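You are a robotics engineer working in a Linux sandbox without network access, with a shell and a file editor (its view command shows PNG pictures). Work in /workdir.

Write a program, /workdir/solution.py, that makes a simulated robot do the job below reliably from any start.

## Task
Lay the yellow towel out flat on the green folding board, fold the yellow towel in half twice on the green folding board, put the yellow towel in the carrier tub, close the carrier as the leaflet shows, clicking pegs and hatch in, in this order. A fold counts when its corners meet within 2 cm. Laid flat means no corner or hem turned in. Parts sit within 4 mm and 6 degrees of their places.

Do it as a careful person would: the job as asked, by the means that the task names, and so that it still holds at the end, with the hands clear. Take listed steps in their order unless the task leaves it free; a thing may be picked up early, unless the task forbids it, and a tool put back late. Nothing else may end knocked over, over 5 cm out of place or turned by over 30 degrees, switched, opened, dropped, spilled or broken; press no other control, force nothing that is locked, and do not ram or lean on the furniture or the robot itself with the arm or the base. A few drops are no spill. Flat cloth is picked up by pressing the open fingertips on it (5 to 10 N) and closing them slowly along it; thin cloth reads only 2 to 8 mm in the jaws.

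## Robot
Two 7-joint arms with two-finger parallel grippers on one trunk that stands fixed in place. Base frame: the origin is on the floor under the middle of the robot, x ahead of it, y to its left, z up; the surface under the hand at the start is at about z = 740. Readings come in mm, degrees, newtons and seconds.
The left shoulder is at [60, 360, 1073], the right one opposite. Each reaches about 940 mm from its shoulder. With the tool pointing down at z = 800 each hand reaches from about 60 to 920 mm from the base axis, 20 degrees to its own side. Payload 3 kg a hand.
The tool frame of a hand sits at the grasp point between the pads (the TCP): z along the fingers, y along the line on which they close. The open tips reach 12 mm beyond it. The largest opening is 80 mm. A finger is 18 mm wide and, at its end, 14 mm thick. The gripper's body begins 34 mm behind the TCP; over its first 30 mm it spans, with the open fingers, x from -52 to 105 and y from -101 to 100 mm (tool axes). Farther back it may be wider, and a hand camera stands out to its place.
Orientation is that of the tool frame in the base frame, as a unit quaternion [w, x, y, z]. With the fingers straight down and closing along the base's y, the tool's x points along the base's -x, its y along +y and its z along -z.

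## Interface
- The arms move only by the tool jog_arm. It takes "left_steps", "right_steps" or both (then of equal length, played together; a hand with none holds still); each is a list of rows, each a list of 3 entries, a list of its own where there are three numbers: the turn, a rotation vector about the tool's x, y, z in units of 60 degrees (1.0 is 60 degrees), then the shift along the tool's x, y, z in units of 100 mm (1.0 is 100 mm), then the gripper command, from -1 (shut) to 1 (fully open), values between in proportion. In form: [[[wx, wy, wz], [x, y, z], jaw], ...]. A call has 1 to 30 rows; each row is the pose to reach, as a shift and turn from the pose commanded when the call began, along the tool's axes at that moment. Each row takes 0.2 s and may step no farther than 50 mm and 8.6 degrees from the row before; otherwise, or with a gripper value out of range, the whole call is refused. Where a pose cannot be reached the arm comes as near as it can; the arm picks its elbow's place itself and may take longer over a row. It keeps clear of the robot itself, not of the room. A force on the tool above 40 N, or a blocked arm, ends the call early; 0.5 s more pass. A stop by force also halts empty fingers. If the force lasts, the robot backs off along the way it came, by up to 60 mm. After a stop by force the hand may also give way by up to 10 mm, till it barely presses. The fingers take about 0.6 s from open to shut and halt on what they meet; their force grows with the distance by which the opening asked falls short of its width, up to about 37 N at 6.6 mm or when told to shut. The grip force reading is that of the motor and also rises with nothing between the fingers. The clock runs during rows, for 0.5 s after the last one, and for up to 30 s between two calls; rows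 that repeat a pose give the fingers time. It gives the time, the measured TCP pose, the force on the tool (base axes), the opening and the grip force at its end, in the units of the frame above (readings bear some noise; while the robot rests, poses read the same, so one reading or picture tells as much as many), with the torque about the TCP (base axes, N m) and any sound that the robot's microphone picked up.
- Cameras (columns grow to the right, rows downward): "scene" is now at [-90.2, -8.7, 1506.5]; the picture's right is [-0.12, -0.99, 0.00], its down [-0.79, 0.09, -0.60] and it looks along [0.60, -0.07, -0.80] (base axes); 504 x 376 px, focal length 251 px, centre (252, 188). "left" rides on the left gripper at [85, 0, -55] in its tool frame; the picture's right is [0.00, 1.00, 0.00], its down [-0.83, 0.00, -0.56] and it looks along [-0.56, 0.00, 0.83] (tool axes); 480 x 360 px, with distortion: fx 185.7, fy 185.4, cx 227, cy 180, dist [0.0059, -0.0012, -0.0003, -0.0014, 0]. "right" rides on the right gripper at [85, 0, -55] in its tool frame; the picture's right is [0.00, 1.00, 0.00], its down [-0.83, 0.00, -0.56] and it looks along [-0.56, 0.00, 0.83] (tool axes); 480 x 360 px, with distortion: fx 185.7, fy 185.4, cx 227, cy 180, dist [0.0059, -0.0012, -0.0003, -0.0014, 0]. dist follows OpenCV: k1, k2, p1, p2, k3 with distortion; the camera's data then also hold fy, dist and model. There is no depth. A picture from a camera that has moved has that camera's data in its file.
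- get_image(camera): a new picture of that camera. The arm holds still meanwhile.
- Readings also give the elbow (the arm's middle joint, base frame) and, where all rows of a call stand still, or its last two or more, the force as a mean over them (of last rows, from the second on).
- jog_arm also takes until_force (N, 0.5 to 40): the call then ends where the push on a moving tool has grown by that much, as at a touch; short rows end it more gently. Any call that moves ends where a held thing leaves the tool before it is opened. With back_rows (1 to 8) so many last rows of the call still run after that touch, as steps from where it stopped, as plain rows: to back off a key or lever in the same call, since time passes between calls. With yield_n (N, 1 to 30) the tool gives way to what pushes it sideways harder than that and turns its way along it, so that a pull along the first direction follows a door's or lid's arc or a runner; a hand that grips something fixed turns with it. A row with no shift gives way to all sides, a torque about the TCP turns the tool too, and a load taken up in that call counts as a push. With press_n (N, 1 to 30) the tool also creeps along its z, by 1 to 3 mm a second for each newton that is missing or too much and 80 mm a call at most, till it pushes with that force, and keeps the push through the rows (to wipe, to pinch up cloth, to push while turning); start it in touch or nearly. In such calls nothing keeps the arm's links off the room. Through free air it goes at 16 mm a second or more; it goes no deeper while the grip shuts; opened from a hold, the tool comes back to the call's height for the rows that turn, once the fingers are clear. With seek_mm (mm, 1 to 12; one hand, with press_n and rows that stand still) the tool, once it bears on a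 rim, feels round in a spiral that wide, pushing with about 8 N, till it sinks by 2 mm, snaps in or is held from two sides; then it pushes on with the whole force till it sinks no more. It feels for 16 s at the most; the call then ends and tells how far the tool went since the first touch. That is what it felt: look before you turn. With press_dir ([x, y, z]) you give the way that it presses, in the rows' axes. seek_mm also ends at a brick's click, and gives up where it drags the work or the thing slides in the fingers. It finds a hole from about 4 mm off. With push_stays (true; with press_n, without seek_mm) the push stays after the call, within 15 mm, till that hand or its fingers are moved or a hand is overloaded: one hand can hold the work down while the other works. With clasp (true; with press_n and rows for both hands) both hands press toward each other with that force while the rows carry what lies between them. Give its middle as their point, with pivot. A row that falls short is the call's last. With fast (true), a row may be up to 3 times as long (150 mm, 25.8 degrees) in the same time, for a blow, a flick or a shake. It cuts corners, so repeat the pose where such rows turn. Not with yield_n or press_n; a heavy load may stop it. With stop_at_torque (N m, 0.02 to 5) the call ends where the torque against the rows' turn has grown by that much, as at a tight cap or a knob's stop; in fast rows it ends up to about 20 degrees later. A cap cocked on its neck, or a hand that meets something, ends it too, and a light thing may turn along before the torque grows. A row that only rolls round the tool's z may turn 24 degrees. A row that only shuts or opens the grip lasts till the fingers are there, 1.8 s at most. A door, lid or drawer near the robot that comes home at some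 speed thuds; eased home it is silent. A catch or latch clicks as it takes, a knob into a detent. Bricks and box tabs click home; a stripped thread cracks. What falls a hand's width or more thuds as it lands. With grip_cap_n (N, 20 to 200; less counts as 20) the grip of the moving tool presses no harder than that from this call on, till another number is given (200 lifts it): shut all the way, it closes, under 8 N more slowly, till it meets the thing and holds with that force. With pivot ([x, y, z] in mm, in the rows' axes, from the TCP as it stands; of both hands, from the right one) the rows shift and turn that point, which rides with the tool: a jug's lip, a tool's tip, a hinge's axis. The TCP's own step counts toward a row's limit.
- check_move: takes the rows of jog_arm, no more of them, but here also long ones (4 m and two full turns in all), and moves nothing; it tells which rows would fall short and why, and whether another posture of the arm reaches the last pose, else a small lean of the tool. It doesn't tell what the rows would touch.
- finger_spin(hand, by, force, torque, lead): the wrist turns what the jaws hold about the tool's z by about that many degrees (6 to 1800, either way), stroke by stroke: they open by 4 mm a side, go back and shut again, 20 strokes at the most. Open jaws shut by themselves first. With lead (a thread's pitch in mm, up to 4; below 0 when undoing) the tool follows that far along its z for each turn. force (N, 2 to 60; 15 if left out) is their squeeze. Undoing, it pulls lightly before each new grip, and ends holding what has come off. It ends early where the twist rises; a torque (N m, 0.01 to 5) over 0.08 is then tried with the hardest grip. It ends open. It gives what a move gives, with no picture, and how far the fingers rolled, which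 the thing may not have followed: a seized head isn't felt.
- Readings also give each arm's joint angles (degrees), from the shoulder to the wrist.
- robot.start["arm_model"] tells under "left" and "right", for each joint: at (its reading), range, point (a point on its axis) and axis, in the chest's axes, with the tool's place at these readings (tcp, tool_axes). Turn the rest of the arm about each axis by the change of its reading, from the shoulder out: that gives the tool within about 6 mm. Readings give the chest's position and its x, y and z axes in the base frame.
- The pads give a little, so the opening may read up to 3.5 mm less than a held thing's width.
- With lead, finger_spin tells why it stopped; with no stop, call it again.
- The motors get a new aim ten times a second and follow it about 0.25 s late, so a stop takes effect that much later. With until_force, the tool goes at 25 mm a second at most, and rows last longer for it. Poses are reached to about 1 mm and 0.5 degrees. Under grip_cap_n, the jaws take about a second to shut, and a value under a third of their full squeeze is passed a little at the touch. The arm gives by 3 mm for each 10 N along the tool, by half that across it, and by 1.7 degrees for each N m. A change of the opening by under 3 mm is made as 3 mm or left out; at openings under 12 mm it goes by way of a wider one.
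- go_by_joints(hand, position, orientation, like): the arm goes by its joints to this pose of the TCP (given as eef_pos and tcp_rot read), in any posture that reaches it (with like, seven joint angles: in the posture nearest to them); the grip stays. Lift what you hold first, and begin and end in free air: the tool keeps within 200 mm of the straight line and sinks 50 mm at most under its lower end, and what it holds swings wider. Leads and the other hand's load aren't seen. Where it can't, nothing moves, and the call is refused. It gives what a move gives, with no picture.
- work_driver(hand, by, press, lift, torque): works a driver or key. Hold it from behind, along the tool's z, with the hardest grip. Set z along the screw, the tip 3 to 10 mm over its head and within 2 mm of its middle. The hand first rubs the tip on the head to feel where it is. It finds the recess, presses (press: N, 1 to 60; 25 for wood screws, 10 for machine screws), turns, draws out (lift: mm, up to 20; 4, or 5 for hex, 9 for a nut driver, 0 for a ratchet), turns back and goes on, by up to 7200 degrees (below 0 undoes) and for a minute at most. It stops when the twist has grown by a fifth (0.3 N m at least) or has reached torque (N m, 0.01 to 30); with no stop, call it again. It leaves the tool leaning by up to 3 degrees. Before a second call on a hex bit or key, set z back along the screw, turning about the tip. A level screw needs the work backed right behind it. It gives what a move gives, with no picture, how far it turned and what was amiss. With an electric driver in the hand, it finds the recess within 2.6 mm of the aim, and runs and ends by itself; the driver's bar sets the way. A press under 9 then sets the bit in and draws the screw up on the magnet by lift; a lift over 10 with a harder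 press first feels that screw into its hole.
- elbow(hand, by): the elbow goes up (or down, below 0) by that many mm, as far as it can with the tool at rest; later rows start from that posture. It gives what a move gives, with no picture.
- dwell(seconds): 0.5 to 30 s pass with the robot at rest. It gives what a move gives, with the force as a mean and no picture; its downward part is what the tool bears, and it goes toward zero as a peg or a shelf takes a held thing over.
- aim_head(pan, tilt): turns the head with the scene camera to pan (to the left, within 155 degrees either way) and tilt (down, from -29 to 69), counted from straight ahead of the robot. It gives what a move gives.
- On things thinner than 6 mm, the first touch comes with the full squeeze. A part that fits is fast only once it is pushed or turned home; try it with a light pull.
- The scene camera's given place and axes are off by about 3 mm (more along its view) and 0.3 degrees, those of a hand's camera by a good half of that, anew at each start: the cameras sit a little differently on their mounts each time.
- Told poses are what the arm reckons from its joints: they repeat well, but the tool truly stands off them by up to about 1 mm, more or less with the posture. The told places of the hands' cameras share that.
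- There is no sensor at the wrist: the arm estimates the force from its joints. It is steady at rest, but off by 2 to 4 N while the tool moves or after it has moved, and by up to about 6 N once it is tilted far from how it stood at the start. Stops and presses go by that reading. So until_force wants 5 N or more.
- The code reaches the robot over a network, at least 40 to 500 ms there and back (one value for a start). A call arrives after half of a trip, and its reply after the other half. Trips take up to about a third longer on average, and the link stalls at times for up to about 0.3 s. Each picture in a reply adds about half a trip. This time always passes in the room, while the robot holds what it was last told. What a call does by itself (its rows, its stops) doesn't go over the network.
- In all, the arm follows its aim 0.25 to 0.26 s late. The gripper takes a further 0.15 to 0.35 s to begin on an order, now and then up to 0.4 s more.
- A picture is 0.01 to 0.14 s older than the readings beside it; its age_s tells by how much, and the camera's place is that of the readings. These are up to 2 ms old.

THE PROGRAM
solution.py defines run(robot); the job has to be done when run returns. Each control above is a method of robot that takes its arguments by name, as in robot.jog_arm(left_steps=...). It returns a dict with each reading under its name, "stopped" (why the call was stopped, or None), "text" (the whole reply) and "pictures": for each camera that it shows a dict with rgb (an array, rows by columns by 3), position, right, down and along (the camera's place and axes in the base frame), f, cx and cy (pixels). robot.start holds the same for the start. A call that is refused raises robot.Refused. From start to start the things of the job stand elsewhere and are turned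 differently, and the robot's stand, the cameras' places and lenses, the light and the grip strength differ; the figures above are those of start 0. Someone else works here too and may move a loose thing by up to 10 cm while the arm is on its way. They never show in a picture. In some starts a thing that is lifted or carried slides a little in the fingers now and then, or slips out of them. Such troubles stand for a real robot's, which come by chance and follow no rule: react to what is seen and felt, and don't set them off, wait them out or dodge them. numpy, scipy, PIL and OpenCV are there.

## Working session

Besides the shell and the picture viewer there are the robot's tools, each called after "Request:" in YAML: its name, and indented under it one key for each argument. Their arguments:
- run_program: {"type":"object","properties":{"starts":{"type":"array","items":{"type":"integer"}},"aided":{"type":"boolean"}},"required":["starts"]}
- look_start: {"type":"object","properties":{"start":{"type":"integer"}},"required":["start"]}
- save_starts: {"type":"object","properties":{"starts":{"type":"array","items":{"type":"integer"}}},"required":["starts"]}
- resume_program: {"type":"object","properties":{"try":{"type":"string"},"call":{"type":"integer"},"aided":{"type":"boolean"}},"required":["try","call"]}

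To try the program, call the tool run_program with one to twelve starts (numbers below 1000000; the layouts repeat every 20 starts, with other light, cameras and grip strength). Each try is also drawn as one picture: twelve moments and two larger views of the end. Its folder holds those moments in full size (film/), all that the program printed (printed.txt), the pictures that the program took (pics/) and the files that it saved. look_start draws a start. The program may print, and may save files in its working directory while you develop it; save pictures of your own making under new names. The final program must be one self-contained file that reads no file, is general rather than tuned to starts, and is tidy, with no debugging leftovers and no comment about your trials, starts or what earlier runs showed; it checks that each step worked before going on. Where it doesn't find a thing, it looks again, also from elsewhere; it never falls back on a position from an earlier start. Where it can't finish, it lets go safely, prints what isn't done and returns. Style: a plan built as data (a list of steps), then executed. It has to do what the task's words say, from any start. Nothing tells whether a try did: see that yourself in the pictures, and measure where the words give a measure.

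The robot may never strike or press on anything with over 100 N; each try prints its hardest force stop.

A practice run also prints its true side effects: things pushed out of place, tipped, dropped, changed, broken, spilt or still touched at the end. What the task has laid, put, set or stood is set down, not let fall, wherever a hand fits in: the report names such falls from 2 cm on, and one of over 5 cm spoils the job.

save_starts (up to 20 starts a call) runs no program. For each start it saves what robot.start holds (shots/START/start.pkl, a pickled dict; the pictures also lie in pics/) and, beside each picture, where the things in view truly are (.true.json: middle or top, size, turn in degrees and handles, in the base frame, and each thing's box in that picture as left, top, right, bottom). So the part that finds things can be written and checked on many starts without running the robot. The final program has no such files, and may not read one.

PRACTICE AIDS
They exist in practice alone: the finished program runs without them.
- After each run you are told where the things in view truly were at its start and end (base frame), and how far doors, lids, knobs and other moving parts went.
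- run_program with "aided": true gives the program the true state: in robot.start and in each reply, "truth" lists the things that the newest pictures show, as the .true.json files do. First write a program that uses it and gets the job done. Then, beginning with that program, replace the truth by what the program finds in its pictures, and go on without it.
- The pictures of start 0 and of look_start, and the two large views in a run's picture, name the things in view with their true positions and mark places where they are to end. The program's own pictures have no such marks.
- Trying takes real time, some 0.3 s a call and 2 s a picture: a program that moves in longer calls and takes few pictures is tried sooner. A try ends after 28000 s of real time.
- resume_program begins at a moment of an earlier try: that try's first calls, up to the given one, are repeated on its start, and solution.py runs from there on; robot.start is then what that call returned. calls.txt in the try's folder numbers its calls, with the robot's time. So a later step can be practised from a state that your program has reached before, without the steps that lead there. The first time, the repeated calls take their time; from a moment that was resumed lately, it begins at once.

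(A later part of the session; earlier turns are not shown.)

```bash
cd /workdir/dev && cat p7_parts.py p8_plan.py
```

```text
# ---------------------------------------------------------------- handling the rigid parts

Grip = collections.namedtuple('Grip', 'pose width opening fits price')
Reach = collections.namedtuple('Reach', 'cost pose angles')
Move = collections.namedtuple('Move', 'cost hand grip take put origin goal')
NOWHERE = Reach(np.inf, None, None)

# Each part's place: the thing it goes into, its pose there, and how deep it sinks in.
HOMES = {
    'cover': ('tub', frame([0, 0, SEAT]), 9.0),
    'peg near': ('cover', frame([-146, 0, 17]), 18.0),
    'peg far': ('cover', frame([146, 0, 17]), 18.0),
    'hatch': ('cover', frame([-80, 0, PLATE + 12.7]), 6.8),
    'bottle': ('cover', frame([85, 0, PLATE + 32]), 11.0),
}
CLICKING = ('peg', 'hatch')


def grips(kind):
    """The ways to hold a part, as the tool in the part's frame; those for tight spots have a price."""
    if kind == 'cover':
        return [Grip(frame([0, 0, 102], tool(yaw, lean)), 14, 40, True, 0)
                for yaw in (-90, 90) for lean in (0, -15, 15, -30, 30)]
    leans = {'peg': (6, 12, 20, 60, 75, 90, 105, 120, 135), 'hatch': (0, 15, 30),
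             'bottle': (0, 20, 40, 55, 65, 75, 90, 105, 120)}[kind]
    width, ways = 2 * RADII[kind], []
    for lean in sorted({sign * lean for lean in leans for sign in (-1, 1)}):
        cosine, sine = abs(np.cos(np.radians(lean))), abs(np.sin(np.radians(lean)))
        end_on = abs(lean) <= 30
        along = 15 if kind == 'bottle' else (TIP * cosine + 9 * sine - 5.5) * end_on
        rise = max(TIP * sine + 9 * cosine + 1.5 - RADII[kind], 0) * (kind != 'hatch')
        shifts = (0, -15, -34) if kind == 'bottle' and abs(lean) > 50 else (0,)
        for shift, more in itertools.product(shifts, (0,) if end_on else (0, 3, 6.5)):
            if rise + more < 7:
                pose = frame([-np.sign(lean) * (rise + more), 0, along + shift], tool(0, lean))
                ways += [Grip(pose, width, width + slack, kind != 'peg' or end_on, more / 6 - shift / 100 + price)
                         for slack, price in ((20, 0), (9, 0.5))]
    for side in (-90, 90):
        if kind == 'bottle':
            ways.append(Grip(frame([17, 0, -5.5], turn(X, side) @ tool(0, -90)), 75, OPEN, False, 3))
        if kind == 'peg':
            for skew, middle, width, price in ((0, -9, 35, 0.3), (20, -8, 35, 1), (-20, -8, 35, 1), (70, 0, 23, 1), (-70, 0, 23, 1)):
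                ways += [Grip(frame([rise, 0, middle], turn(X, side + skew) @ tool(0, -90)), width, width + slack, False,
                              price + more) for rise in (3.5, 6) for slack, more in ((18, 0), (9, 0.5))]
    return ways


def outline_balls(kind):
    """A thing as points all over its boxes."""
    return np.vstack([lattice(*(np.linspace(a, b, int((b - a) / 40) + 2) for a, b in zip(low, high)), [0])
                      for low, high in SHAPES[kind]])


def hover(pose):
    """Where the hand waits and looks before it takes something."""
    return shifted(pose, 65 * Z) if pose[2, 2] < -0.85 else shifted(backed(pose, 42), 28 * Z)


class Parts:
    """Taking, re-gripping and fitting the cover, the pegs, the hatch and the bottle."""

    def __init__(self, hands, eyes):
        self.hands, self.eyes, self.things = hands, eyes, hands.things
        self.held = None
        self.fitted = {}

    def home(self, name):
        base, pose, _ = HOMES[name]
        return self.things[base] @ pose

    def rests(self, name):
        """Free places where a part can be set down to be gripped anew."""
        kind, board, cover = kind_of(name), self.things['board'], self.things['cover']
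        if kind == 'cover':
            places = [board @ level(0, y, 16, yaw) for y in (40, -20) for yaw in range(0, 360, 45)]
        elif kind == 'hatch':
            places = [board @ frame([x, y, 16 + 19.5]) for x, y in ((0, 40), (0, -60))]
        else:
            places = [board @ lying(0, 20, 16 + RADII[kind], yaw) for yaw in range(0, 360, 30)]
        if kind == 'peg':
            places += [cover @ lying(x, side * 79, PLATE + 10, -90 * side) for x in (-37.5, 37.5, 100) for side in (-1, 1)]
        return self.vacant(name, places, ('board', 'cover'))

    def vacant(self, name, places, floors):
        room = clearance(posed(outline_balls(kind_of(name)), places), self.hands.obstacles([name, *floors])[1:])
        return [place for place, free in zip(places, room) if free > 15]

    def reaches(self, name, places, ways):
        """The best way to each grip at each place, by hand, place and grip."""
        hands, best = self.hands, collections.defaultdict(lambda: NOWHERE)
        groups = collections.defaultdict(list)
        spins = np.array([level(0, 0, 0, spin) for spin in ([0] if name == 'cover' else range(0, 360, 9))])
        for (where, place), (how, grip) in itertools.product(enumerate(places), enumerate(ways)):
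            poses = place @ spins[::1 if abs(place[2, 2]) < 0.7 else 2] @ grip.pose
            usable = (np.abs(poses[:, 2, 1]) < (0.32 if where == 0 else 0.17)) & (poses[:, 2, 2] < 0.02)
            groups[grip.opening] += [(where, how, pose) for pose in poses[usable]]
        for opening, group in filter(lambda item: item[1], groups.items()):
            free = clearance(posed(hand_balls(opening, 2), [pose for _, _, pose in group]), hands.obstacles([name]))
            group = [entry for entry, room in zip(group, free) if room > 0.5]
            for hand in HANDS if group else ():
                courses = np.array([[hover(pose), pose] for _, _, pose in group])
                costs, angles = hands.rate(hand, courses, opening, [name])
                costs += 0.3 * (1 + courses[:, 1, 2, 2]) + 2 * np.abs(courses[:, 1, 2, 1])
                for (where, how, pose), cost, posture in zip(group, costs, angles):
                    if cost < best[hand, where, how].cost:
                        best[hand, where, how] = Reach(cost, pose, posture)
        return best

    def moves(self, name, places):
        """A function that gives the best move of a part between two of the places, by their numbers."""
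        ways = grips(kind_of(name))
        takes = self.reaches(name, places[:1], ways)
        costs = [min(takes[hand, 0, how].cost for hand in HANDS) + grip.price for how, grip in enumerate(ways)]
        ways = [grip for how, grip in enumerate(ways) if not grip.price or how in np.argsort(costs)[:8]]
        best = self.reaches(name, places, ways)

        def move(start, end, home=False):
            options = [Move(best[hand, start, how].cost + best[hand, end, how].cost + grip.price, hand, grip,
                            best[hand, start, how], best[hand, end, how], places[start], None if home else places[end])
                       for hand in HANDS for how, grip in enumerate(ways) if grip.fits or not home]
            return min(options, key=lambda option: option.cost)
        return move

    def plan(self, name):
        """The next move of a part: straight home if one grip serves both ends, else to a rest on the way."""
        places = [self.things[name], self.home(name), *self.rests(name)]
        move = self.moves(name, places)
        direct = move(0, 1, True)
        hides_home = name == 'cover' and places[0][2, 3] > BOARD_TOP + 10
        chains = [] if hides_home else [(direct.cost, direct)]
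        chains += [(move(0, rest).cost + move(rest, 1, True).cost + 1.5, move(0, rest)) for rest in range(2, len(places))]
        cost, first = min(chains, key=lambda chain: chain[0], default=(np.inf, direct))
        log('PLAN', name, 'direct', direct.cost, 'best', cost, first.hand, first.goal[:3, 3] if first.goal is not None else 'home', *([] if not np.isfinite(cost) else ['take z', (first.take.pose[:3, 2] * 10).round().astype(int), first.take.cost, 'put z', (first.put.pose[:3, 2] * 10).round().astype(int), first.put.cost, 'w', first.grip.width, first.grip.opening]))
        if not np.isfinite(cost):
            raise Trouble(f'there is no way to take the {name} to its place')
        return first

    def put_aside(self, name, away):
        """Lift a thing and set it down a little farther that way."""
        places = self.vacant(name, [shifted(self.things[name], far * away + aside * np.cross(Z, away))
                                    for far, aside in lattice((45, 70), (0, -30, 30))], ())
        move = self.moves(name, [self.things[name], *places])
        best = min((move(0, end + 1) for end in range(len(places))), key=lambda option: option.cost, default=NOWHERE)
        if not np.isfinite(best.cost):
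            raise Trouble(f'there is no room to put the {name} aside')
        self.take(name, best)
        self.set_down(best.put, best.goal)

    def check_hold(self):
        name, move = self.held
        if not move.grip.width - 5 < self.hands.opening(move.hand) < move.grip.width + 3:
            raise Trouble(f'the {name} is not in the jaws as it should be')

    def take(self, name, move):
        """Look at a part once more from above it, then grip and lift it."""
        hands, hand, before = self.hands, move.hand, self.things[name]
        hands.travel(hand, hover(move.take.pose), move.take.angles, OPEN)
        picture = self.eyes.take(hand)
        if not self.eyes.find(picture, name):
            raise Trouble(f'the {name} is no longer where it was')
        goal = self.things[name] @ np.linalg.inv(before) @ move.take.pose
        sight = unit(before[:3, 3] - picture.position)
        if sight[2] > -0.4:
            across = unit(np.cross(sight, Z))
            goal = shifted(move.take.pose, across * (across @ (self.things[name] - before)[:3, 3]))
        log('CORR', name, goal[:3, 3] - move.take.pose[:3, 3], angle_between(goal, move.take.pose), LASTSCORE[0] * 100)
        if span(goal[:3, 3], move.take.pose[:3, 3]) > 14 or angle_between(goal, move.take.pose) > 14:
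            raise Trouble(f'the {name} has moved')
        hands.move(hand, hover(goal), hold=2, opening=move.grip.opening)
        hands.move(hand, blend(hover(goal), goal, 0.6), step=15, until_force=12)
        hands.move(hand, goal, step=5, until_force=10)
        hands.jaws([hand], *np.arange(move.grip.opening - 3.5, move.grip.width - 4, -3.5), 0)
        self.held = name, move._replace(take=move.take._replace(pose=goal), origin=self.things[name])
        self.check_hold()
        hands.load[hand] = posed(outline_balls(kind_of(name)), [np.linalg.inv(move.grip.pose)])[0]
        del self.things[name]
        hands.move(hand, shifted(goal, 12 * Z), shifted(goal, 45 * Z), step=8)
        self.check_hold()

    def carry_to(self, reach, height):
        """Bring what is held to that height above a tool pose."""
        hand, above = self.held[1].hand, shifted(reach.pose, height * Z)
        self.hands.travel(hand, above, self.hands.arms[hand].refine(above[None], reach.angles[None])[0][0])

    def let_go(self):
        hands, (_, move) = self.hands, self.held
        pose = hands.pose(move.hand)
        hands.jaws([move.hand], min(hands.opening(move.hand) + 5, OPEN), move.grip.opening)
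        self.held, hands.load[move.hand] = None, NO_LOAD
        hands.through({move.hand: [blend(pose, hover(pose), 0.4), hover(pose)]}, step=12)

    def set_down(self, reach, place):
        name, move = self.held
        self.carry_to(reach, 40)
        if self.hands.opening(move.hand) > 3:
            self.hands.through({move.hand: [shifted(reach.pose, -0.5 * Z)]}, step=3, until_force=7)
            self.things[name] = place
        self.let_go()

    def put_back(self):
        """Set what is still held down where it was taken; if the grip failed or lost it, just open."""
        if self.held:
            move = self.held[1]
            if len(self.hands.load[move.hand]) and self.hands.opening(move.hand) > 3:
                self.hands.through({move.hand: [shifted(self.hands.pose(move.hand), 40 * Z)]}, step=8)
                self.set_down(move.take, move.origin)
            else:
                self.let_go()

    def push(self, hand, goal, force, rows=8, **options):
        """Press straight down; tells how far the hand then still is above a pose."""
        down = (-Z @ self.hands.pose(hand)[:3, :3]).tolist()
        self.hands.jaws([hand], *[0] * rows, press_n=force, press_dir=down, **options)
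        log('PUSH', force, options, (self.hands.pose(hand) - goal)[:3, 3])
        return (self.hands.pose(hand) - goal)[2, 3]

    def sink(self, reach):
        """Lower what is held into its place, feeling for the way if it lands on the rim; tells if it is surely home."""
        hands, (name, move) = self.hands, self.held
        depth, clicks = HOMES[name][2], kind_of(name) in CLICKING
        self.carry_to(reach, depth + 22 + 17 * (name == 'bottle'))
        self.check_hold()
        self.eyes.take(move.hand)
        hands.heard = ''
        hands.through({move.hand: [shifted(reach.pose, -7 * Z)]}, step=2, until_force=7)
        lack = (hands.pose(move.hand) - reach.pose)[2, 3]
        log('LACK', (hands.pose(move.hand) - reach.pose)[:3, 3], hands.force(move.hand), np.array(hands.reading[move.hand + '_wrist_torque']) * 100)
        entered = 2.5 if name == 'cover' else depth - 3.5
        if entered < lack < depth + 25:
            lack = self.push(move.hand, reach.pose, 12, 2, seek_mm=7)
        if not -5.5 < lack < entered and 'snap' not in hands.heard:
            raise Trouble(f'the {name} does not go in')
        for force in (10, 14, 18):
            if clicks and not ('snap' in hands.heard and lack < 2):
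                lack = self.push(move.hand, reach.pose, force)
        self.things[name], self.fitted[name] = self.home(name), (move.hand, reach)
        self.let_go()
        return 'snap' in hands.heard and lack < 2

    def press_home(self, name):
        """Push on a part's top with the shut fingertips; tells how far it then stands proud."""
        hands, (hand, reach) = self.hands, self.fitted[name]
        pose = backed(frame(carry(self.home(name), PROFILES[kind_of(name)][-1][0] * Z), reach.pose[:3, :3]), TIP)
        pose = shifted(pose, 9 * abs(pose[2, 0]) * Z)
        if span(hands.pose(hand)[:3, 3], pose[:3, 3]) > 30:
            hands.travel(hand, hover(reach.pose), reach.angles)
        hands.move(hand, shifted(pose, 30 * Z), opening=0, hold=4)
        hands.through({hand: [shifted(pose, -2 * Z)]}, step=3, until_force=7)
        for force in (14, 22, 30):
            lack = self.push(hand, pose, force)
            if lack < 1.5 and (force > 20 or 'snap' in hands.heard):
                break
        hands.through({hand: [shifted(pose, 45 * Z)]}, step=12)
        return lack

    def check_place(self, name):
        """See that a part lies where it belongs; the carrier may have shifted a little under it."""
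        home = self.home(name)
        pose = self.eyes.look(name)
        log('CHECK', name, (pose - home)[:3, 3], LASTSCORE[0] * 100, self.hands.heard)
        if name == 'cover':
            fine = span(pose[:3, 3], home[:3, 3]) < 15 and abs((pose - home)[2, 3]) < 4 and angle_between(pose, home) < 6
        else:
            if span(pose[:3, 3], home[:3, 3]) > 4:
                self.eyes.look('cover')
            fine = np.linalg.norm((pose - self.home(name))[:3, 3]) < 5 and pose[2, 2] > 0.99
        if not fine:
            raise Trouble(f'the {name} is not in its place')

    def insert(self, name):
        """Bring a part into its place, by way of rests where it has to be gripped anew; tells if it is surely home."""
        for _ in range(4):
            self.eyes.look(name)
            move = self.plan(name)
            if move.goal is None:
                self.eyes.look(HOMES[name][0], [move.hand])
                move = self.plan(name)
            self.take(name, move)
            if move.goal is None:
                return self.sink(move.put)
            self.set_down(move.put, move.goal)
        raise Trouble(f'the {name} never came to lie so that it could be fitted')

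    def place(self, name):
        self.insert(name)
        self.check_place(name)

    def click_in(self, name):
        """A part that has clicked is never pulled out again, only pressed; so are the others if one came loose."""
        if name in self.fitted or not self.insert(name):
            lack = self.press_home(name)
            if lack > (3.5 if 'snap' in self.hands.heard else 1.2):
                if 'snap' not in self.hands.heard:
                    del self.fitted[name]
                raise Trouble(f'the {name} does not click in')
        if 'pop' in self.hands.heard:
            for other in self.fitted:
                if kind_of(other) in CLICKING and self.press_home(other) > 3.5:
                    raise Trouble(f'the {other} has come loose')


# ---------------------------------------------------------------- the job

# back: how many steps earlier the work is taken up again after trouble.
Step = collections.namedtuple('Step', 'words worker action arguments back', defaults=((), 0))

PLAN = [
    Step('find the things', 'eyes', 'take_stock'),
    Step('lay the towel out flat on the board', 'towel', 'lay_flat'),
    Step('fold the towel in half', 'towel', 'fold_once', back=1),
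    Step('bring the corners of the first fold together', 'towel', 'even_up', back=2),
    Step('make room for the second fold', 'job', 'make_room'),
    Step('fold the towel in half again', 'towel', 'fold_twice', back=2),
    Step('bring the corners of the second fold together', 'towel', 'match_corners'),
    Step('put the towel in the tub', 'towel', 'stow'),
    Step('see that the towel lies in the tub', 'towel', 'check_stowed', back=1),
    Step('set the cover on the tub', 'parts', 'place', ('cover',)),
    Step('click the near peg in', 'parts', 'click_in', ('peg near',)),
    Step('click the far peg in', 'parts', 'click_in', ('peg far',)),
    Step('click the hatch in', 'parts', 'click_in', ('hatch',)),
    Step('stand the bottle in the cover', 'parts', 'place', ('bottle',)),
    Step('take the hands away', 'job', 'retire'),
]
TRIES = 4


class Job:
    """Works through a plan, trying a step again after trouble."""

    def __init__(self, robot):
        self.hands = Hands(robot)
        self.eyes = Eyes(robot, self.hands)
        self.towel, self.parts, self.job = Towel(self.hands, self.eyes), Parts(self.hands, self.eyes), self

    def make_room(self):
        for _ in range(3):
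            self.eyes.look('cover')
            movable = [name for name in self.towel.in_the_way() if name in HOMES]
            if not movable:
                return
            self.eyes.look(movable[0])
            self.parts.put_aside(movable[0], -self.towel.shape.left)

    def retire(self):
        for hand in HANDS:
            self.hands.park(hand)

    def attempt(self, action, *arguments):
        """Run an action; tells what went wrong, if anything did."""
        try:
            action(*arguments)
        except Exception as setback:
            log('TROUBLE', repr(setback), '' if isinstance(setback, Trouble) else traceback.format_exc()[-600:])
            return str(setback) or repr(setback)
        return None

    def recover(self):
        """Set down what is held, and leave the hands open and off the things."""
        for action in (self.parts.put_back, self.towel.release, self.hands.lift_off):
            self.attempt(action)

    def execute(self, plan):
        """Gives the steps that are not done."""
        failures, number = collections.Counter(), 0
        while number < len(plan):
            step = plan[number]
            log('==', step.words, self.hands.robot.n)
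            trouble = self.attempt(getattr(getattr(self, step.worker), step.action), *step.arguments)
            if trouble is None:
                number += 1
                continue
            print(f'Could not {step.words}: {trouble}.')
            self.recover()
            failures[number] += 1
            if failures[number] == TRIES:
                self.attempt(self.retire)
                break
            number -= step.back
        return plan[number:]


def run(robot):
    left = Job(robot).execute(PLAN)
    print('Not done: ' + '; '.join(step.words for step in left) + '.' if left else 'The job is done.')
```

```bash
cd /workdir/dev && cat p2_camera.py p5_find.py
```

```text
# ---------------------------------------------------------------- pictures

class Picture:
    """One picture with its camera, white-balanced, and with the hand's own parts masked."""

    def __init__(self, raw, white=None, hand=None, opening=OPEN):
        self.position = np.array(raw['position'], float)
        self.axes = unit([raw['right'], raw['down'], raw['along']])
        self.lens = np.array([[raw['f'], 0, raw['cx']], [0, raw.get('fy', raw['f']), raw['cy']], [0, 0, 1]], float)
        self.distortion = np.array(raw.get('dist', np.zeros(5)), float)
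        self.hand, self.opening = hand, opening
        self.rgb = np.asarray(raw['rgb'], np.float32) + 4
        self.seen = np.ones(self.rgb.shape[:2], bool)
        self.white = self.table_tint() if white is None else white
        self.rgb /= self.white.astype(np.float32)
        self.light = self.rgb.mean(2)
        soft = np.log(cv2.GaussianBlur(self.rgb, (0, 0), 0.7))
        self.chroma = np.dstack([soft[..., 0] - soft[..., 1], soft[..., 2] - soft[..., 1]])

    def project(self, points):
        local = (np.asarray(points, float) - self.position) @ self.axes.T
        x, y = np.moveaxis(np.clip(local[..., :2] / np.maximum(local[..., 2:], 1), -3, 3), -1, 0)
        k1, k2, p1, p2, _ = self.distortion
        square = x * x + y * y
        radial = 1 + square * (k1 + square * k2)
        bent = np.stack([x * radial + 2 * p1 * x * y + p2 * (square + 2 * x * x),
                         y * radial + 2 * p2 * x * y + p1 * (square + 2 * y * y)], -1)
        return bent * np.diag(self.lens)[:2] + self.lens[:2, 2]

    def rays(self, pixels):
        flat = cv2.undistortPoints(np.asarray(pixels, float).reshape(-1, 1, 2), self.lens, self.distortion)[:, 0]
        return flat @ self.axes[:2] + self.axes[2]

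    def on_level(self, pixels, z):
        rays = self.rays(pixels)
        return self.position + rays * (z - self.position[2]) / np.minimum(rays[:, 2:], -1e-3)

    def sample(self, layer, points):
        """A layer's values at a two-dimensional array of points; NaN where they are not seen."""
        pixels = self.project(points).astype(np.float32)
        return cv2.remap(np.where(self.seen, layer, np.nan).astype(np.float32), pixels[..., 0], pixels[..., 1],
                         cv2.INTER_LINEAR, borderValue=np.nan)

    def table_tint(self):
        """The colour cast, from the grey table."""
        spots = lattice(np.arange(300, 860, 8), np.arange(-560, 560, 8), [TABLE])[None]
        colours = np.stack([self.sample(self.rgb[..., band], spots)[0] for band in range(3)], 1)
        colours = colours[(colours.min(1) > 50) & (colours.max(1) < 256)]
        tints, tint = np.log(colours / colours[:, 1:2]), np.zeros(3)
        for radius in (0.45, 0.25, 0.12, 0.07):
            near = tints[np.linalg.norm(tints - tint, axis=1) < radius]
            tint = np.median(near, 0) if len(near) else tint
        return np.exp(tint)

    def colour(self, name):
        """How fully each pixel has one of the things' colours: 0 for grey and other hues, about 1 for it."""
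        sample = np.array(COLOURS[name])
        along = self.chroma @ sample / (sample @ sample)
        across = np.abs(self.chroma @ [-sample[1], sample[0]]) / (sample @ sample)
        return np.where(across < 0.1 + 0.28 * along, along, 0).clip(0, None)

    def mix(self, *weights):
        return self.rgb @ np.array(weights, np.float32)

    def cover_up(self, points, grow):
        """The pixels within the outline of some points."""
        mask = np.zeros(self.seen.shape, np.uint8)
        local = (points - self.position) @ self.axes.T
        points = points[np.abs(local[:, :2]).max(1) < 3 * local[:, 2]]
        if len(points):
            cv2.fillConvexPoly(mask, cv2.convexHull(self.project(points).round().astype(np.int32)), 1)
        return cv2.dilate(mask, np.ones((2 * grow + 1,) * 2, np.uint8)) > 0

    def mask_hand(self):
        half = self.opening / 2
        parts = [lattice([-15, 15], [-102, 102], [-34, -50])]
        for side in (-1, 1):
            parts.append(lattice([-9, 9], side * (half + np.array([0, 14])), [-6, TIP]))
            parts.append(np.vstack([lattice([-10, 10], side * (half + np.array([6, 15])), [-3]),
                                    lattice([-12, 12], side * (half + np.array([8, 27])), [-24, -34])]))
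        for part in parts:
            self.seen &= ~self.cover_up(carry(self.hand, part), 3)

    def place_by_pads(self):
        """Where in the tool frame the camera sits, by the two black finger pads; None if they are unclear."""
        system, target = np.zeros((3, 3)), np.zeros(3)
        for side in (-1, 1):
            pad = np.array(PAD_MIDDLE) * [1, side, 1] + [0, side * self.opening / 2, 0]
            u, v = self.project(carry(self.hand, pad)).round().astype(int)
            patch = self.light[v - 36:v + 37, u - 30:u + 31]
            black = np.median(patch[30:43, 24:37])
            _, labels = cv2.connectedComponents((patch < black + 22).astype(np.uint8))
            blob = cv2.morphologyEx((labels == labels[36, 30]).astype(np.uint8), cv2.MORPH_CLOSE, np.ones((7, 7)))
            rim = cv2.dilate(blob, np.ones((7, 7))) > cv2.dilate(blob, np.ones((5, 5)))
            if not 900 < blob.sum() < 1500 or np.percentile(patch[rim], 10) < black + 32:
                return None
            around = cv2.blur(patch * rim, (13, 13)) / np.maximum(cv2.blur(rim.astype(np.float32), (13, 13)), 1e-3)
            weight = np.clip((around - patch) / np.maximum(around - black, 1), 0, 1) * cv2.dilate(blob, np.ones((5, 5)))
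            moments = cv2.moments(np.maximum(weight, cv2.erode(blob, np.ones((5, 5)))).astype(np.float32))
            middle = [u - 30 + moments['m10'] / moments['m00'], v - 36 + moments['m01'] / moments['m00']]
            ray = unit(self.rays(middle)[0] @ self.hand[:3, :3])
            system += np.eye(3) - np.outer(ray, ray)
            target += pad - ray * (ray @ pad)
        return np.linalg.solve(system, target)

    def patches(self, mask, z, lengths, widths):
        """Patches of a mask laid on a level, within ranges of size, as frames with x along them; largest first."""
        count, labels = cv2.connectedComponents((mask & self.seen).astype(np.uint8))
        found = []
        for label in 1 + np.flatnonzero(np.bincount(labels.ravel(), minlength=count)[1:] >= 4):
            points = self.on_level(np.argwhere(labels == label)[:, ::-1], z)
            (x, y), (length, width), yaw = cv2.minAreaRect(points[:, :2].astype(np.float32))
            if length < width:
                length, width, yaw = width, length, yaw + 90
            pixel = np.linalg.norm([x, y, z] - self.position) / self.lens[0, 0]
            if (lengths[0] < length + pixel < lengths[1] and widths[0] < width + pixel < widths[1]
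                    and 230 < x < 1100 and abs(y) < 750):
                found.append((len(points) * pixel ** 2, level(x, y, z, wrap(yaw, 180))))
        return [pose for _, pose in sorted(found, key=lambda patch: -patch[0])]


def rectangle(half_x, half_y, z, pitch, middle=(0, 0), corner=0.0, outward=1):
    """Points along a rectangle's sides, each with its normal: rows of x, y, z, nx, ny, nz."""
    rows = []
    for normal, depth, half in ((X, half_x, half_y), (-X, half_x, half_y), (Y, half_y, half_x), (-Y, half_y, half_x)):
        count = max(int(2 * (half - corner) / pitch), 1)
        for along in ((np.arange(count) + 0.5) / count * 2 - 1) * max(half - corner, 0):
            rows.append([*(normal * depth + np.cross(Z, normal) * along + [*middle, z]), *(outward * normal)])
    return np.array(rows)


def circle(x, radius, z, count, outward=1):
    normals = np.array([toward(angle) for angle in np.arange(count) * 360 / count])
    return np.hstack([normals * radius + [x, 0, z], outward * normals])


def fit_edges(picture, layer, edges, pose, reaches, free=(0, 1, 5), wall=0.0):
    """Move a pose till the model's edges lie where the layer falls most steeply along their normals.

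    free picks from the shifts along and the turns about the base's axes. Where a wall of that height faces
    the camera, its foot counts as the edge. Gives the pose and the share of the edges in view that agree.
    """
    agree = 0.0
    for reach in reaches:
        points, normals = carry(pose, edges[:, :3]), edges[:, 3:] @ pose[:3, :3].T
        points -= np.outer(((points - picture.position) * normals).sum(1) < 0, wall * pose[:3, 2])
        sight = points - picture.position
        pixel = np.median(sight @ picture.axes[2]) / picture.lens[0, 0]
        steps = np.arange(-reach - pixel, reach + 1.2 * pixel, pixel / 3)
        profiles = picture.sample(layer, points[:, None] + steps[None, :, None] * normals[:, None])
        used = np.isfinite(profiles).all(1)
        if used.sum() < max(8, len(edges) / 10):
            return pose, 0.0
        points, normals, sight = points[used], normals[used], sight[used]
        fall = profiles[used, :-4] - profiles[used, 4:]
        strength = fall.max(1)
        near = np.abs(np.arange(fall.shape[1]) - fall.argmax(1)[:, None]) <= 6
        peak = np.clip(fall - strength[:, None] / 2, 0, None) * near + 1e-9
        offsets = peak @ steps[2:-2] / peak.sum(1)
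        weights = np.clip(strength / max(np.percentile(strength, 70), 1e-6), 0.02, 1)
        lean = normals - np.outer((normals * sight).sum(1) / (sight @ pose[:3, 2]), pose[:3, 2])
        effect = np.hstack([lean, np.cross(points - pose[:3, 3], lean) / 100])[:, list(free)]
        change, miss = np.zeros(len(free)), offsets
        for width in np.geomspace(reach, 0.6 * pixel, 6):
            trust = weights / (1 + (miss / width) ** 2) ** 2
            change = np.linalg.solve(effect.T * trust @ effect + 0.02 * np.eye(len(free)), effect.T * trust @ offsets)
            miss = offsets - effect @ change
        twist = np.zeros(6)
        twist[list(free)] = change
        pose = frame(pose[:3, 3] + twist[:3], Rotation.from_rotvec(twist[3:] / 100).as_matrix() @ pose[:3, :3])
        agree = float(np.mean((np.abs(miss) < max(pixel, 0.9)) & (weights > 0.25)))
    return pose, agree


def fit_shape(picture, mask, profile, place, guesses, steps):
    """Fit a turned body, given as (z, radius) along its axis, to a soft mask.

    place makes its pose from some numbers, which are tried from each guess. Gives the pose and the overlap.
    """
    ring = np.array([toward(angle) for angle in range(0, 360, 18)])
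    rings = np.array([ring * radius + z * Z for z, radius in profile])
    pixels = np.vstack([picture.project(carry(place(guess), rings)).reshape(-1, 2) for guess in guesses])
    slack = 4 + 0.15 * np.ptp(pixels, axis=0).max()
    low, high = (pixels.min(0) - slack).astype(int), (pixels.max(0) + slack).astype(int)
    if (high - low).max() > 400:
        return place(guesses[0]), 0.0
    seen, observed = (cv2.warpAffine(layer.astype(np.float32), np.hstack([np.eye(2), -low[:, None]]), (high - low).tolist())
                      for layer in (picture.seen, mask * picture.seen))
    seen = seen > 0
    if not observed.any():
        return place(guesses[0]), 0.0
    zoom = int(np.clip(200 / (high - low).max(), 2, 6))

    def draw(numbers):
        outline = ((picture.project(carry(place(numbers), rings)) - low + 0.5) * zoom - 0.5) * 16
        canvas = np.zeros(np.array(seen.shape) * zoom, np.uint8)
        for pair in zip(outline, outline[1:]):
            cv2.fillConvexPoly(canvas, cv2.convexHull(np.vstack(pair).astype(np.int32)), 255, shift=4)
        small = cv2.resize(canvas, seen.shape[::-1], interpolation=cv2.INTER_AREA).astype(np.float32)
        return cv2.GaussianBlur(small / 255, (0, 0), 1.0)

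    def misfit(numbers):
        return float((np.abs(draw(numbers) - observed) ** 2)[seen].sum())

    def descend(numbers, scale, rounds):
        simplex = np.vstack([numbers, numbers + np.diag(steps) * scale])
        result = minimize(misfit, numbers, method='Nelder-Mead', options={'initial_simplex': simplex, 'maxfev': rounds})
        return result.fun, result.x

    starts = sorted((np.array(guess, float) for guess in guesses), key=misfit)[:3]
    _, best = min((descend(start, 1, 40) for start in starts), key=lambda result: result[0])
    _, best = descend(best, 0.3, 90)
    drawn = draw(best)
    shown = (drawn * seen).sum() / max(drawn.sum(), 1)
    near = seen & (cv2.dilate(drawn, np.ones((2 * int(slack / 2) + 1,) * 2)) > 0.3)
    overlap = np.minimum(drawn, observed)[near].sum() / max(np.maximum(drawn, observed)[near].sum(), 1)
    return place(best), float(overlap * shown ** 0.4)


# ---------------------------------------------------------------- finding the rigid things

def upright(pose, z, yaw=None):
    return level(pose[0, 3], pose[1, 3], z, heading(pose[:, 0]) if yaw is None else yaw)


def best_fit(fits, least):
    """The pose that fits best, if it fits well enough."""
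    pose, score = max(fits, key=lambda fit: fit[1], default=(None, 0))
    LASTSCORE[0] = score
    return pose if score >= least else None
LASTSCORE=[0]


def fit_closely(picture, layer, edges, guess, reaches, wall=0.0):
    """Fit on the guess's level; a hand camera then gets to set the height too, as its own is a little off."""
    pose, agree = fit_edges(picture, layer, edges, guess, reaches, wall=wall)
    if picture.hand is not None and agree > 0.2:
        closer, better = fit_edges(picture, layer, edges, pose, reaches[-1:] * 2, (0, 1, 2, 5), wall)
        if abs(closer[2, 3] - pose[2, 3]) < 10:
            return closer, better
    return pose, agree


def find_board(picture, known=()):
    green = picture.colour('green').clip(0.2, 0.8)
    mask = cv2.dilate(((green > 0.5) | (picture.colour('yellow') > 0.6)).astype(np.uint8), np.ones((3, 3))) > 0
    guesses = [*known, *(upright(patch, TABLE, wrap(heading(patch[:, 0]) + 90, 180))
                         for patch in picture.patches(mask, BOARD_TOP, (380, 600), (270, 450)))]
    edges = rectangle(150, 205, 16, 10, corner=10)
    return best_fit([fit_closely(picture, green, edges, guess, reaches, 16)
                     for guess in guesses for reaches in ((40, 14, 6), (14, 6))], 0.5)


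def find_tub(picture, known=()):
    patches = picture.patches(picture.colour('blue') > 0.5, TABLE + 40, (200, 450), (160, 330))
    guesses = [*known, *(upright(patch, TABLE) for patch in patches)]
    edges = rectangle(128, 98, 62, 6, corner=8)
    edges = edges[np.abs(edges[:, 1]) > 24]
    return best_fit([fit_closely(picture, picture.mix(-1, 0, 1), edges, guess, reaches, 62)
                     for guess in guesses for reaches in ((40, 14, 5), (14, 5))], 0.5)


def find_cover(picture, known=()):
    """From the blue handle, then the two round holes, then the slots; those suffice once the holes are filled."""
    holes = np.vstack([circle(85, 13.25, PLATE, 18, -1), circle(-80, 24, PLATE, 30, -1)])
    slots = np.vstack([rectangle(28, 2, PLATE, 14, (x, side * y), outward=-1)
                       for x in (-75, 0, 75) for side in (-1, 1) for y in (48, 60, 72)])
    handle = rectangle(7, 35, 110, 4, corner=2)
    guesses, fits = list(known), []
    for z in {TABLE, known[0][2, 3]} if known else COVER_LEVELS:
        for patch in picture.patches(picture.colour('blue') > 0.5, z + 100, (55, 130), (8, 70)):
            guess = upright(patch, z, heading(patch[:, 0]) + 90)
            guesses.append(fit_edges(picture, picture.mix(-1, 0, 1), handle, guess, (10, 5), wall=9)[0])
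    for guess in guesses:
        for end in (guess, guess @ level(0, 0, 0, 180)):
            pose, agree = fit_edges(picture, picture.light, holes, end, (14, 6))
            if picture.hand is not None and agree > 0.3:
                pose, agree = fit_closely(picture, picture.light, np.vstack([holes, slots]), pose, (3.5, 2.5))
            fits.append((pose, agree))
        if known and picture.hand is not None and span(guess[:3, 3], known[0][:3, 3]) < 20:
            same_end = guess @ level(0, 0, 0, 180 * (guess[:, 0] @ known[0][:, 0] < 0))
            fits.append(fit_closely(picture, picture.light, np.vstack([holes, slots]), same_end, (5, 3.5, 2.5)))
    return best_fit(fits, 0.6)


def find_leaflet(picture, known=()):
    """The sheet's frame, from the tub drawn for its first step and then from its outline."""
    width, height = SHEET
    edges = rectangle(height / 2, width / 2, 0, 12, middle=(height / 2, 0), corner=10)
    drawn = np.array([height / 2 + 45, 145, 0])
    lean = turn(Y, SHEET_LEAN - 90)
    patches = picture.patches(picture.colour('blue') > 0.6, TABLE + (lean @ drawn)[2], (55, 130), (40, 100))
    guesses = [*known, *(frame(patch[:3, 3] - lean @ drawn, lean) for patch in patches)]
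    return best_fit([fit_edges(picture, picture.light, edges, guess, (25, 12, 8)) for guess in guesses], 0.5)


def find_block(picture, kind, known=()):
    _, (half_x, half_y, top) = SHAPES[kind][0]
    wood = picture.colour('wood')
    wood = np.where(wood < 1.9, wood, 0).clip(0, 0.8)
    if kind == 'bottle-block':
        wood = np.maximum(wood, picture.colour('lime').clip(0, 0.8))
    solid = cv2.morphologyEx((wood > 0.5).astype(np.uint8), cv2.MORPH_OPEN, np.ones((3, 3))) > 0
    patches = picture.patches(solid, TABLE + top / 2, (2 * half_x - 15, 2 * half_x + 22), (2 * half_y - 10, 105))
    edges = rectangle(half_x, half_y, top, 6, corner=3)
    return best_fit([fit_edges(picture, wood, edges, guess, (12, 6), wall=top)
                     for guess in [*known, *(upright(patch, TABLE) for patch in patches)]], 0.6)


def part_masks(picture, kind):
    """Where a small part of that kind surely is, and from 0 to 1 how much of each pixel shows one."""
    if kind == 'peg':
        red = picture.colour('red') * (picture.chroma @ [1, 0.85] > 0)
        return (red > 0.42) & (picture.mix(1, -1, 0) > 32), np.clip((red - 0.1) / 0.75, 0, 1)
    green = np.clip((picture.colour('lime') - 0.2) / 0.55, 0, 1)
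    if kind == 'hatch':
        return green > 0.6, green
    tint = cv2.GaussianBlur(picture.chroma, (0, 0), 0.6)
    pale = tint[..., 1] - tint[..., 0]
    pale -= np.median(pale[np.abs(pale) < 0.1])
    pale *= (pale < 0.55) & (tint[..., 1] > -0.04)
    both = np.maximum(np.clip((pale - 0.04) / 0.08, 0, 1), green).astype(np.float32)
    return pale > 0.1, cv2.morphologyEx(both, cv2.MORPH_CLOSE, np.ones((3, 3)))


def lying(x, y, z, yaw):
    """A turned body with its tip toward yaw and its x up."""
    return frame([x, y, z], turn(Z, yaw) @ turn(Y, -90))


def fit_part(picture, mask, kind, guess, turns=(0,)):
    """Fit a lying or standing part on the level of the guess; a lying bottle must show its green cap."""
    x, y, z = guess[:3, 3]
    if abs(guess[2, 2]) > 0.7:
        profile = PROFILES[kind][-2:] if kind == 'bottle' else PROFILES[kind]
        return fit_shape(picture, mask, profile, lambda at: frame([*at, z], guess[:3, :3]), [(x, y)], (4, 4))
    guesses = [(x, y, heading(-guess[:, 2]) + by) for by in turns]
    profile = PROFILES[kind][2:] if kind == 'bottle' else PROFILES[kind]
    pose, overlap = fit_shape(picture, mask, profile, lambda at: lying(at[0], at[1], z, at[2]), guesses, (4, 4, 15))
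    if kind == 'bottle':
        cap = picture.sample(picture.colour('lime'), carry(pose, [lattice([0, 6, 12], [-6, 0, 6], [-35, -38, -41])]))
        overlap -= 0.2 * np.clip(1 - np.nansum(cap) / cap.size / 0.4, 0, 1)
    return pose, overlap


def stances(kind, floor):
    """The ways in which a part can rest on a thing, as poses above its top."""
    if kind == 'hatch':
        return [frame([0, 0, 19.5])]
    if floor == kind + '-block':
        return [frame([0, 0, 8.5 if kind == 'peg' else 42])]
    return [lying(0, 0, RADII[kind], 0)] + [frame([0, 0, 8.5], turn(X, 180))] * (kind == 'peg')


class Eyes:
    """The cameras, and the places of the things as they show them."""

    def __init__(self, robot, hands):
        self.robot, self.hands, self.things = robot, hands, hands.things
        self.white = {}
        self.mounts = {hand: [] for hand in HANDS}

    def take(self, camera):
        raw = self.robot.get_image(camera=camera)['pictures'][camera]
        held = (self.hands.pose(camera), self.hands.opening(camera)) if camera in HANDS else ()
        picture = Picture(raw, self.white.get(camera), *held)
        self.white[camera] = picture.white
        if held:
            mount = picture.place_by_pads() if picture.opening > OPEN - 1 else None
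            if mount is not None:
                self.mounts[camera].append(mount)
            picture.mask_hand()
            if self.mounts[camera]:
                picture.position += picture.hand[:3, :3] @ (np.median(self.mounts[camera], 0) - CAMERA_AT)
        return picture

    def overviews(self, head):
        """Pictures of the whole table: from the head, then from the hands at more and more places."""
        if head:
            for hand in HANDS:
                self.hands.park(hand)
            yield self.take('scene')
        for x, y, yaw in ((480, 230, 0), (620, 400, -30), (620, 60, 0), (420, 450, 0)):
            for hand in self.hands.free():
                rotation = tool(yaw * SIDE[hand], 20 - CAMERA_LEAN)
                self.hands.travel(hand, frame([x, y * SIDE[hand], 1120] - rotation @ CAMERA_AT, rotation), opening=OPEN)
                yield self.take(hand)

    def tops(self):
        """The heights of the level tops on which something may rest."""
        return {'table': TABLE, **{name: pose[2, 3] + SHAPES[name][0][1][2] for name, pose in self.things.items()
                                   if name in ('board', 'cover', 'peg-block', 'bottle-block')}}

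    def floor(self, point):
        """The name of the highest top at a place."""
        over = [(z, name) for name, z in self.tops().items() if name == 'table'
                or (np.abs(carry(np.linalg.inv(self.things[name]), point)[:2]) < SHAPES[name][0][1][:2]).all()]
        return max(over)[1]

    def in_sight(self, picture, point, without):
        sight = point + np.outer(np.arange(15, 300, 8), unit(picture.position - point))
        return clearance(np.hstack([sight, np.zeros((len(sight), 1))])[None], self.hands.obstacles(without))[0] > -4

    def find_part(self, picture, name, known):
        kind = kind_of(name)
        core, mask = part_masks(picture, kind)
        fits = [fit_part(picture, mask, kind, pose) for pose in known]
        sizes = {'peg': ((9, 55), (6, 42)), 'hatch': ((45, 90), (35, 75)), 'bottle': ((32, 135), (25, 70))}[kind]
        for floor, z in self.tops().items():
            for stance in stances(kind, floor):
                for patch in picture.patches(core, z + stance[2, 3], *sizes):
                    if self.floor(patch[:3, 3]) == floor and self.in_sight(picture, patch[:3, 3], [name]):
                        for end in (0, 180)[:1 + (abs(stance[2, 2]) < 0.7)]:
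                            guess = patch @ frame([0, 0, 0], turn(Z, end) @ stance[:3, :3])
                            fits.append(fit_part(picture, mask, kind, guess, range(-75, 90, 25)))
        others = [pose for other, pose in self.things.items() if other != name and kind_of(other) == kind]
        fits = [(pose, overlap - 0.1 * (pose[2, 2] < -0.7) - 0.1 * any(span(pose[:3, 3], old[:3, 3]) > 40 for old in known))
                for pose, overlap in fits if all(span(pose[:3, 3], other[:3, 3]) > 18 for other in others)]
        return best_fit(fits, 0.45 if picture.hand is None else 0.55)

    def find(self, picture, name):
        """Note a thing's place if the picture shows it."""
        known = [self.things[name]] if name in self.things else []
        seen = picture.seen
        if name != 'leaflet' and 'leaflet' in self.things:
            sheet = lattice(np.linspace(22, 300, 20), np.linspace(-205, 205, 30), [0])
            picture.seen = seen & ~picture.cover_up(carry(self.things['leaflet'], sheet), 0)
        if kind_of(name) in PROFILES:
            pose = self.find_part(picture, name, known)
        elif name == 'cover':
            pose = find_cover(picture, known)
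        elif name.endswith('block'):
            pose = find_block(picture, name, known)
        else:
            pose = {'board': find_board, 'tub': find_tub, 'leaflet': find_leaflet}[name](picture, known)
        picture.seen = seen
        if pose is not None and name in ('board', 'tub', 'cover'):
            rest = min(COVER_LEVELS if name == 'cover' else [TABLE], key=lambda z: abs(z - pose[2, 3]))
            pose = upright(pose, rest) if abs(rest - pose[2, 3]) < 4 or name != 'cover' else pose
        if pose is not None:
            self.things[name] = pose
            if name == 'cover' and pose[2, 3] == TABLE + SEAT:
                self.things['tub'] = upright(pose, TABLE, wrap(heading(pose[:, 0]), 180))
        return pose is not None

    def survey(self, needed, wanted=(), head=True):
        """Look over the table till all that is needed has been seen."""
        missing = set(needed)
        for count, picture in enumerate(self.overviews(head)):
            for name in (*wanted, *needed):
                if (name in missing or name in wanted) and self.find(picture, name):
                    missing.discard(name)
            if not missing and (count >= 2 or not wanted):
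                return
        raise Trouble(f"not to be seen: {', '.join(sorted(missing))}")

    def take_stock(self):
        self.survey(['board', 'tub', 'cover'], ['leaflet', 'peg-block', 'bottle-block', *list(HOMES)[1:]])

    def shift_of(self, name):
        """How a large thing has been moved since it was looked at, as far as the head can tell."""
        before = self.things[name]
        if not self.find(self.take('scene'), name) or span(self.things[name][:3, 3], before[:3, 3]) < 20:
            self.things[name] = before
        return self.things[name] @ np.linalg.inv(before)

    def look(self, name, hands=None):
        """Look at a thing from close by, searching for it first if it is not where it was."""
        distance, height = {'board': (330, 16), 'tub': (230, 62), 'cover': (230, PLATE)}.get(name, (180, 0))
        for attempt in range(4):
            if name in self.things:
                before = self.things[name][:3, 3]
                hand, pose, angles = self.hands.viewpoint(before + height * Z, distance, hands or self.hands.free(),
                                                          slant=0 if height else 17, without=[name])
                self.hands.travel(hand, pose, angles, opening=OPEN)
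                if self.find(self.take(hand), name):
                    if span(self.things[name][:3, 3], before) < 45:
                        return self.things[name]
                    continue
            self.survey([name], head=attempt == 0)
        raise Trouble(f'the {name} cannot be made out')
```

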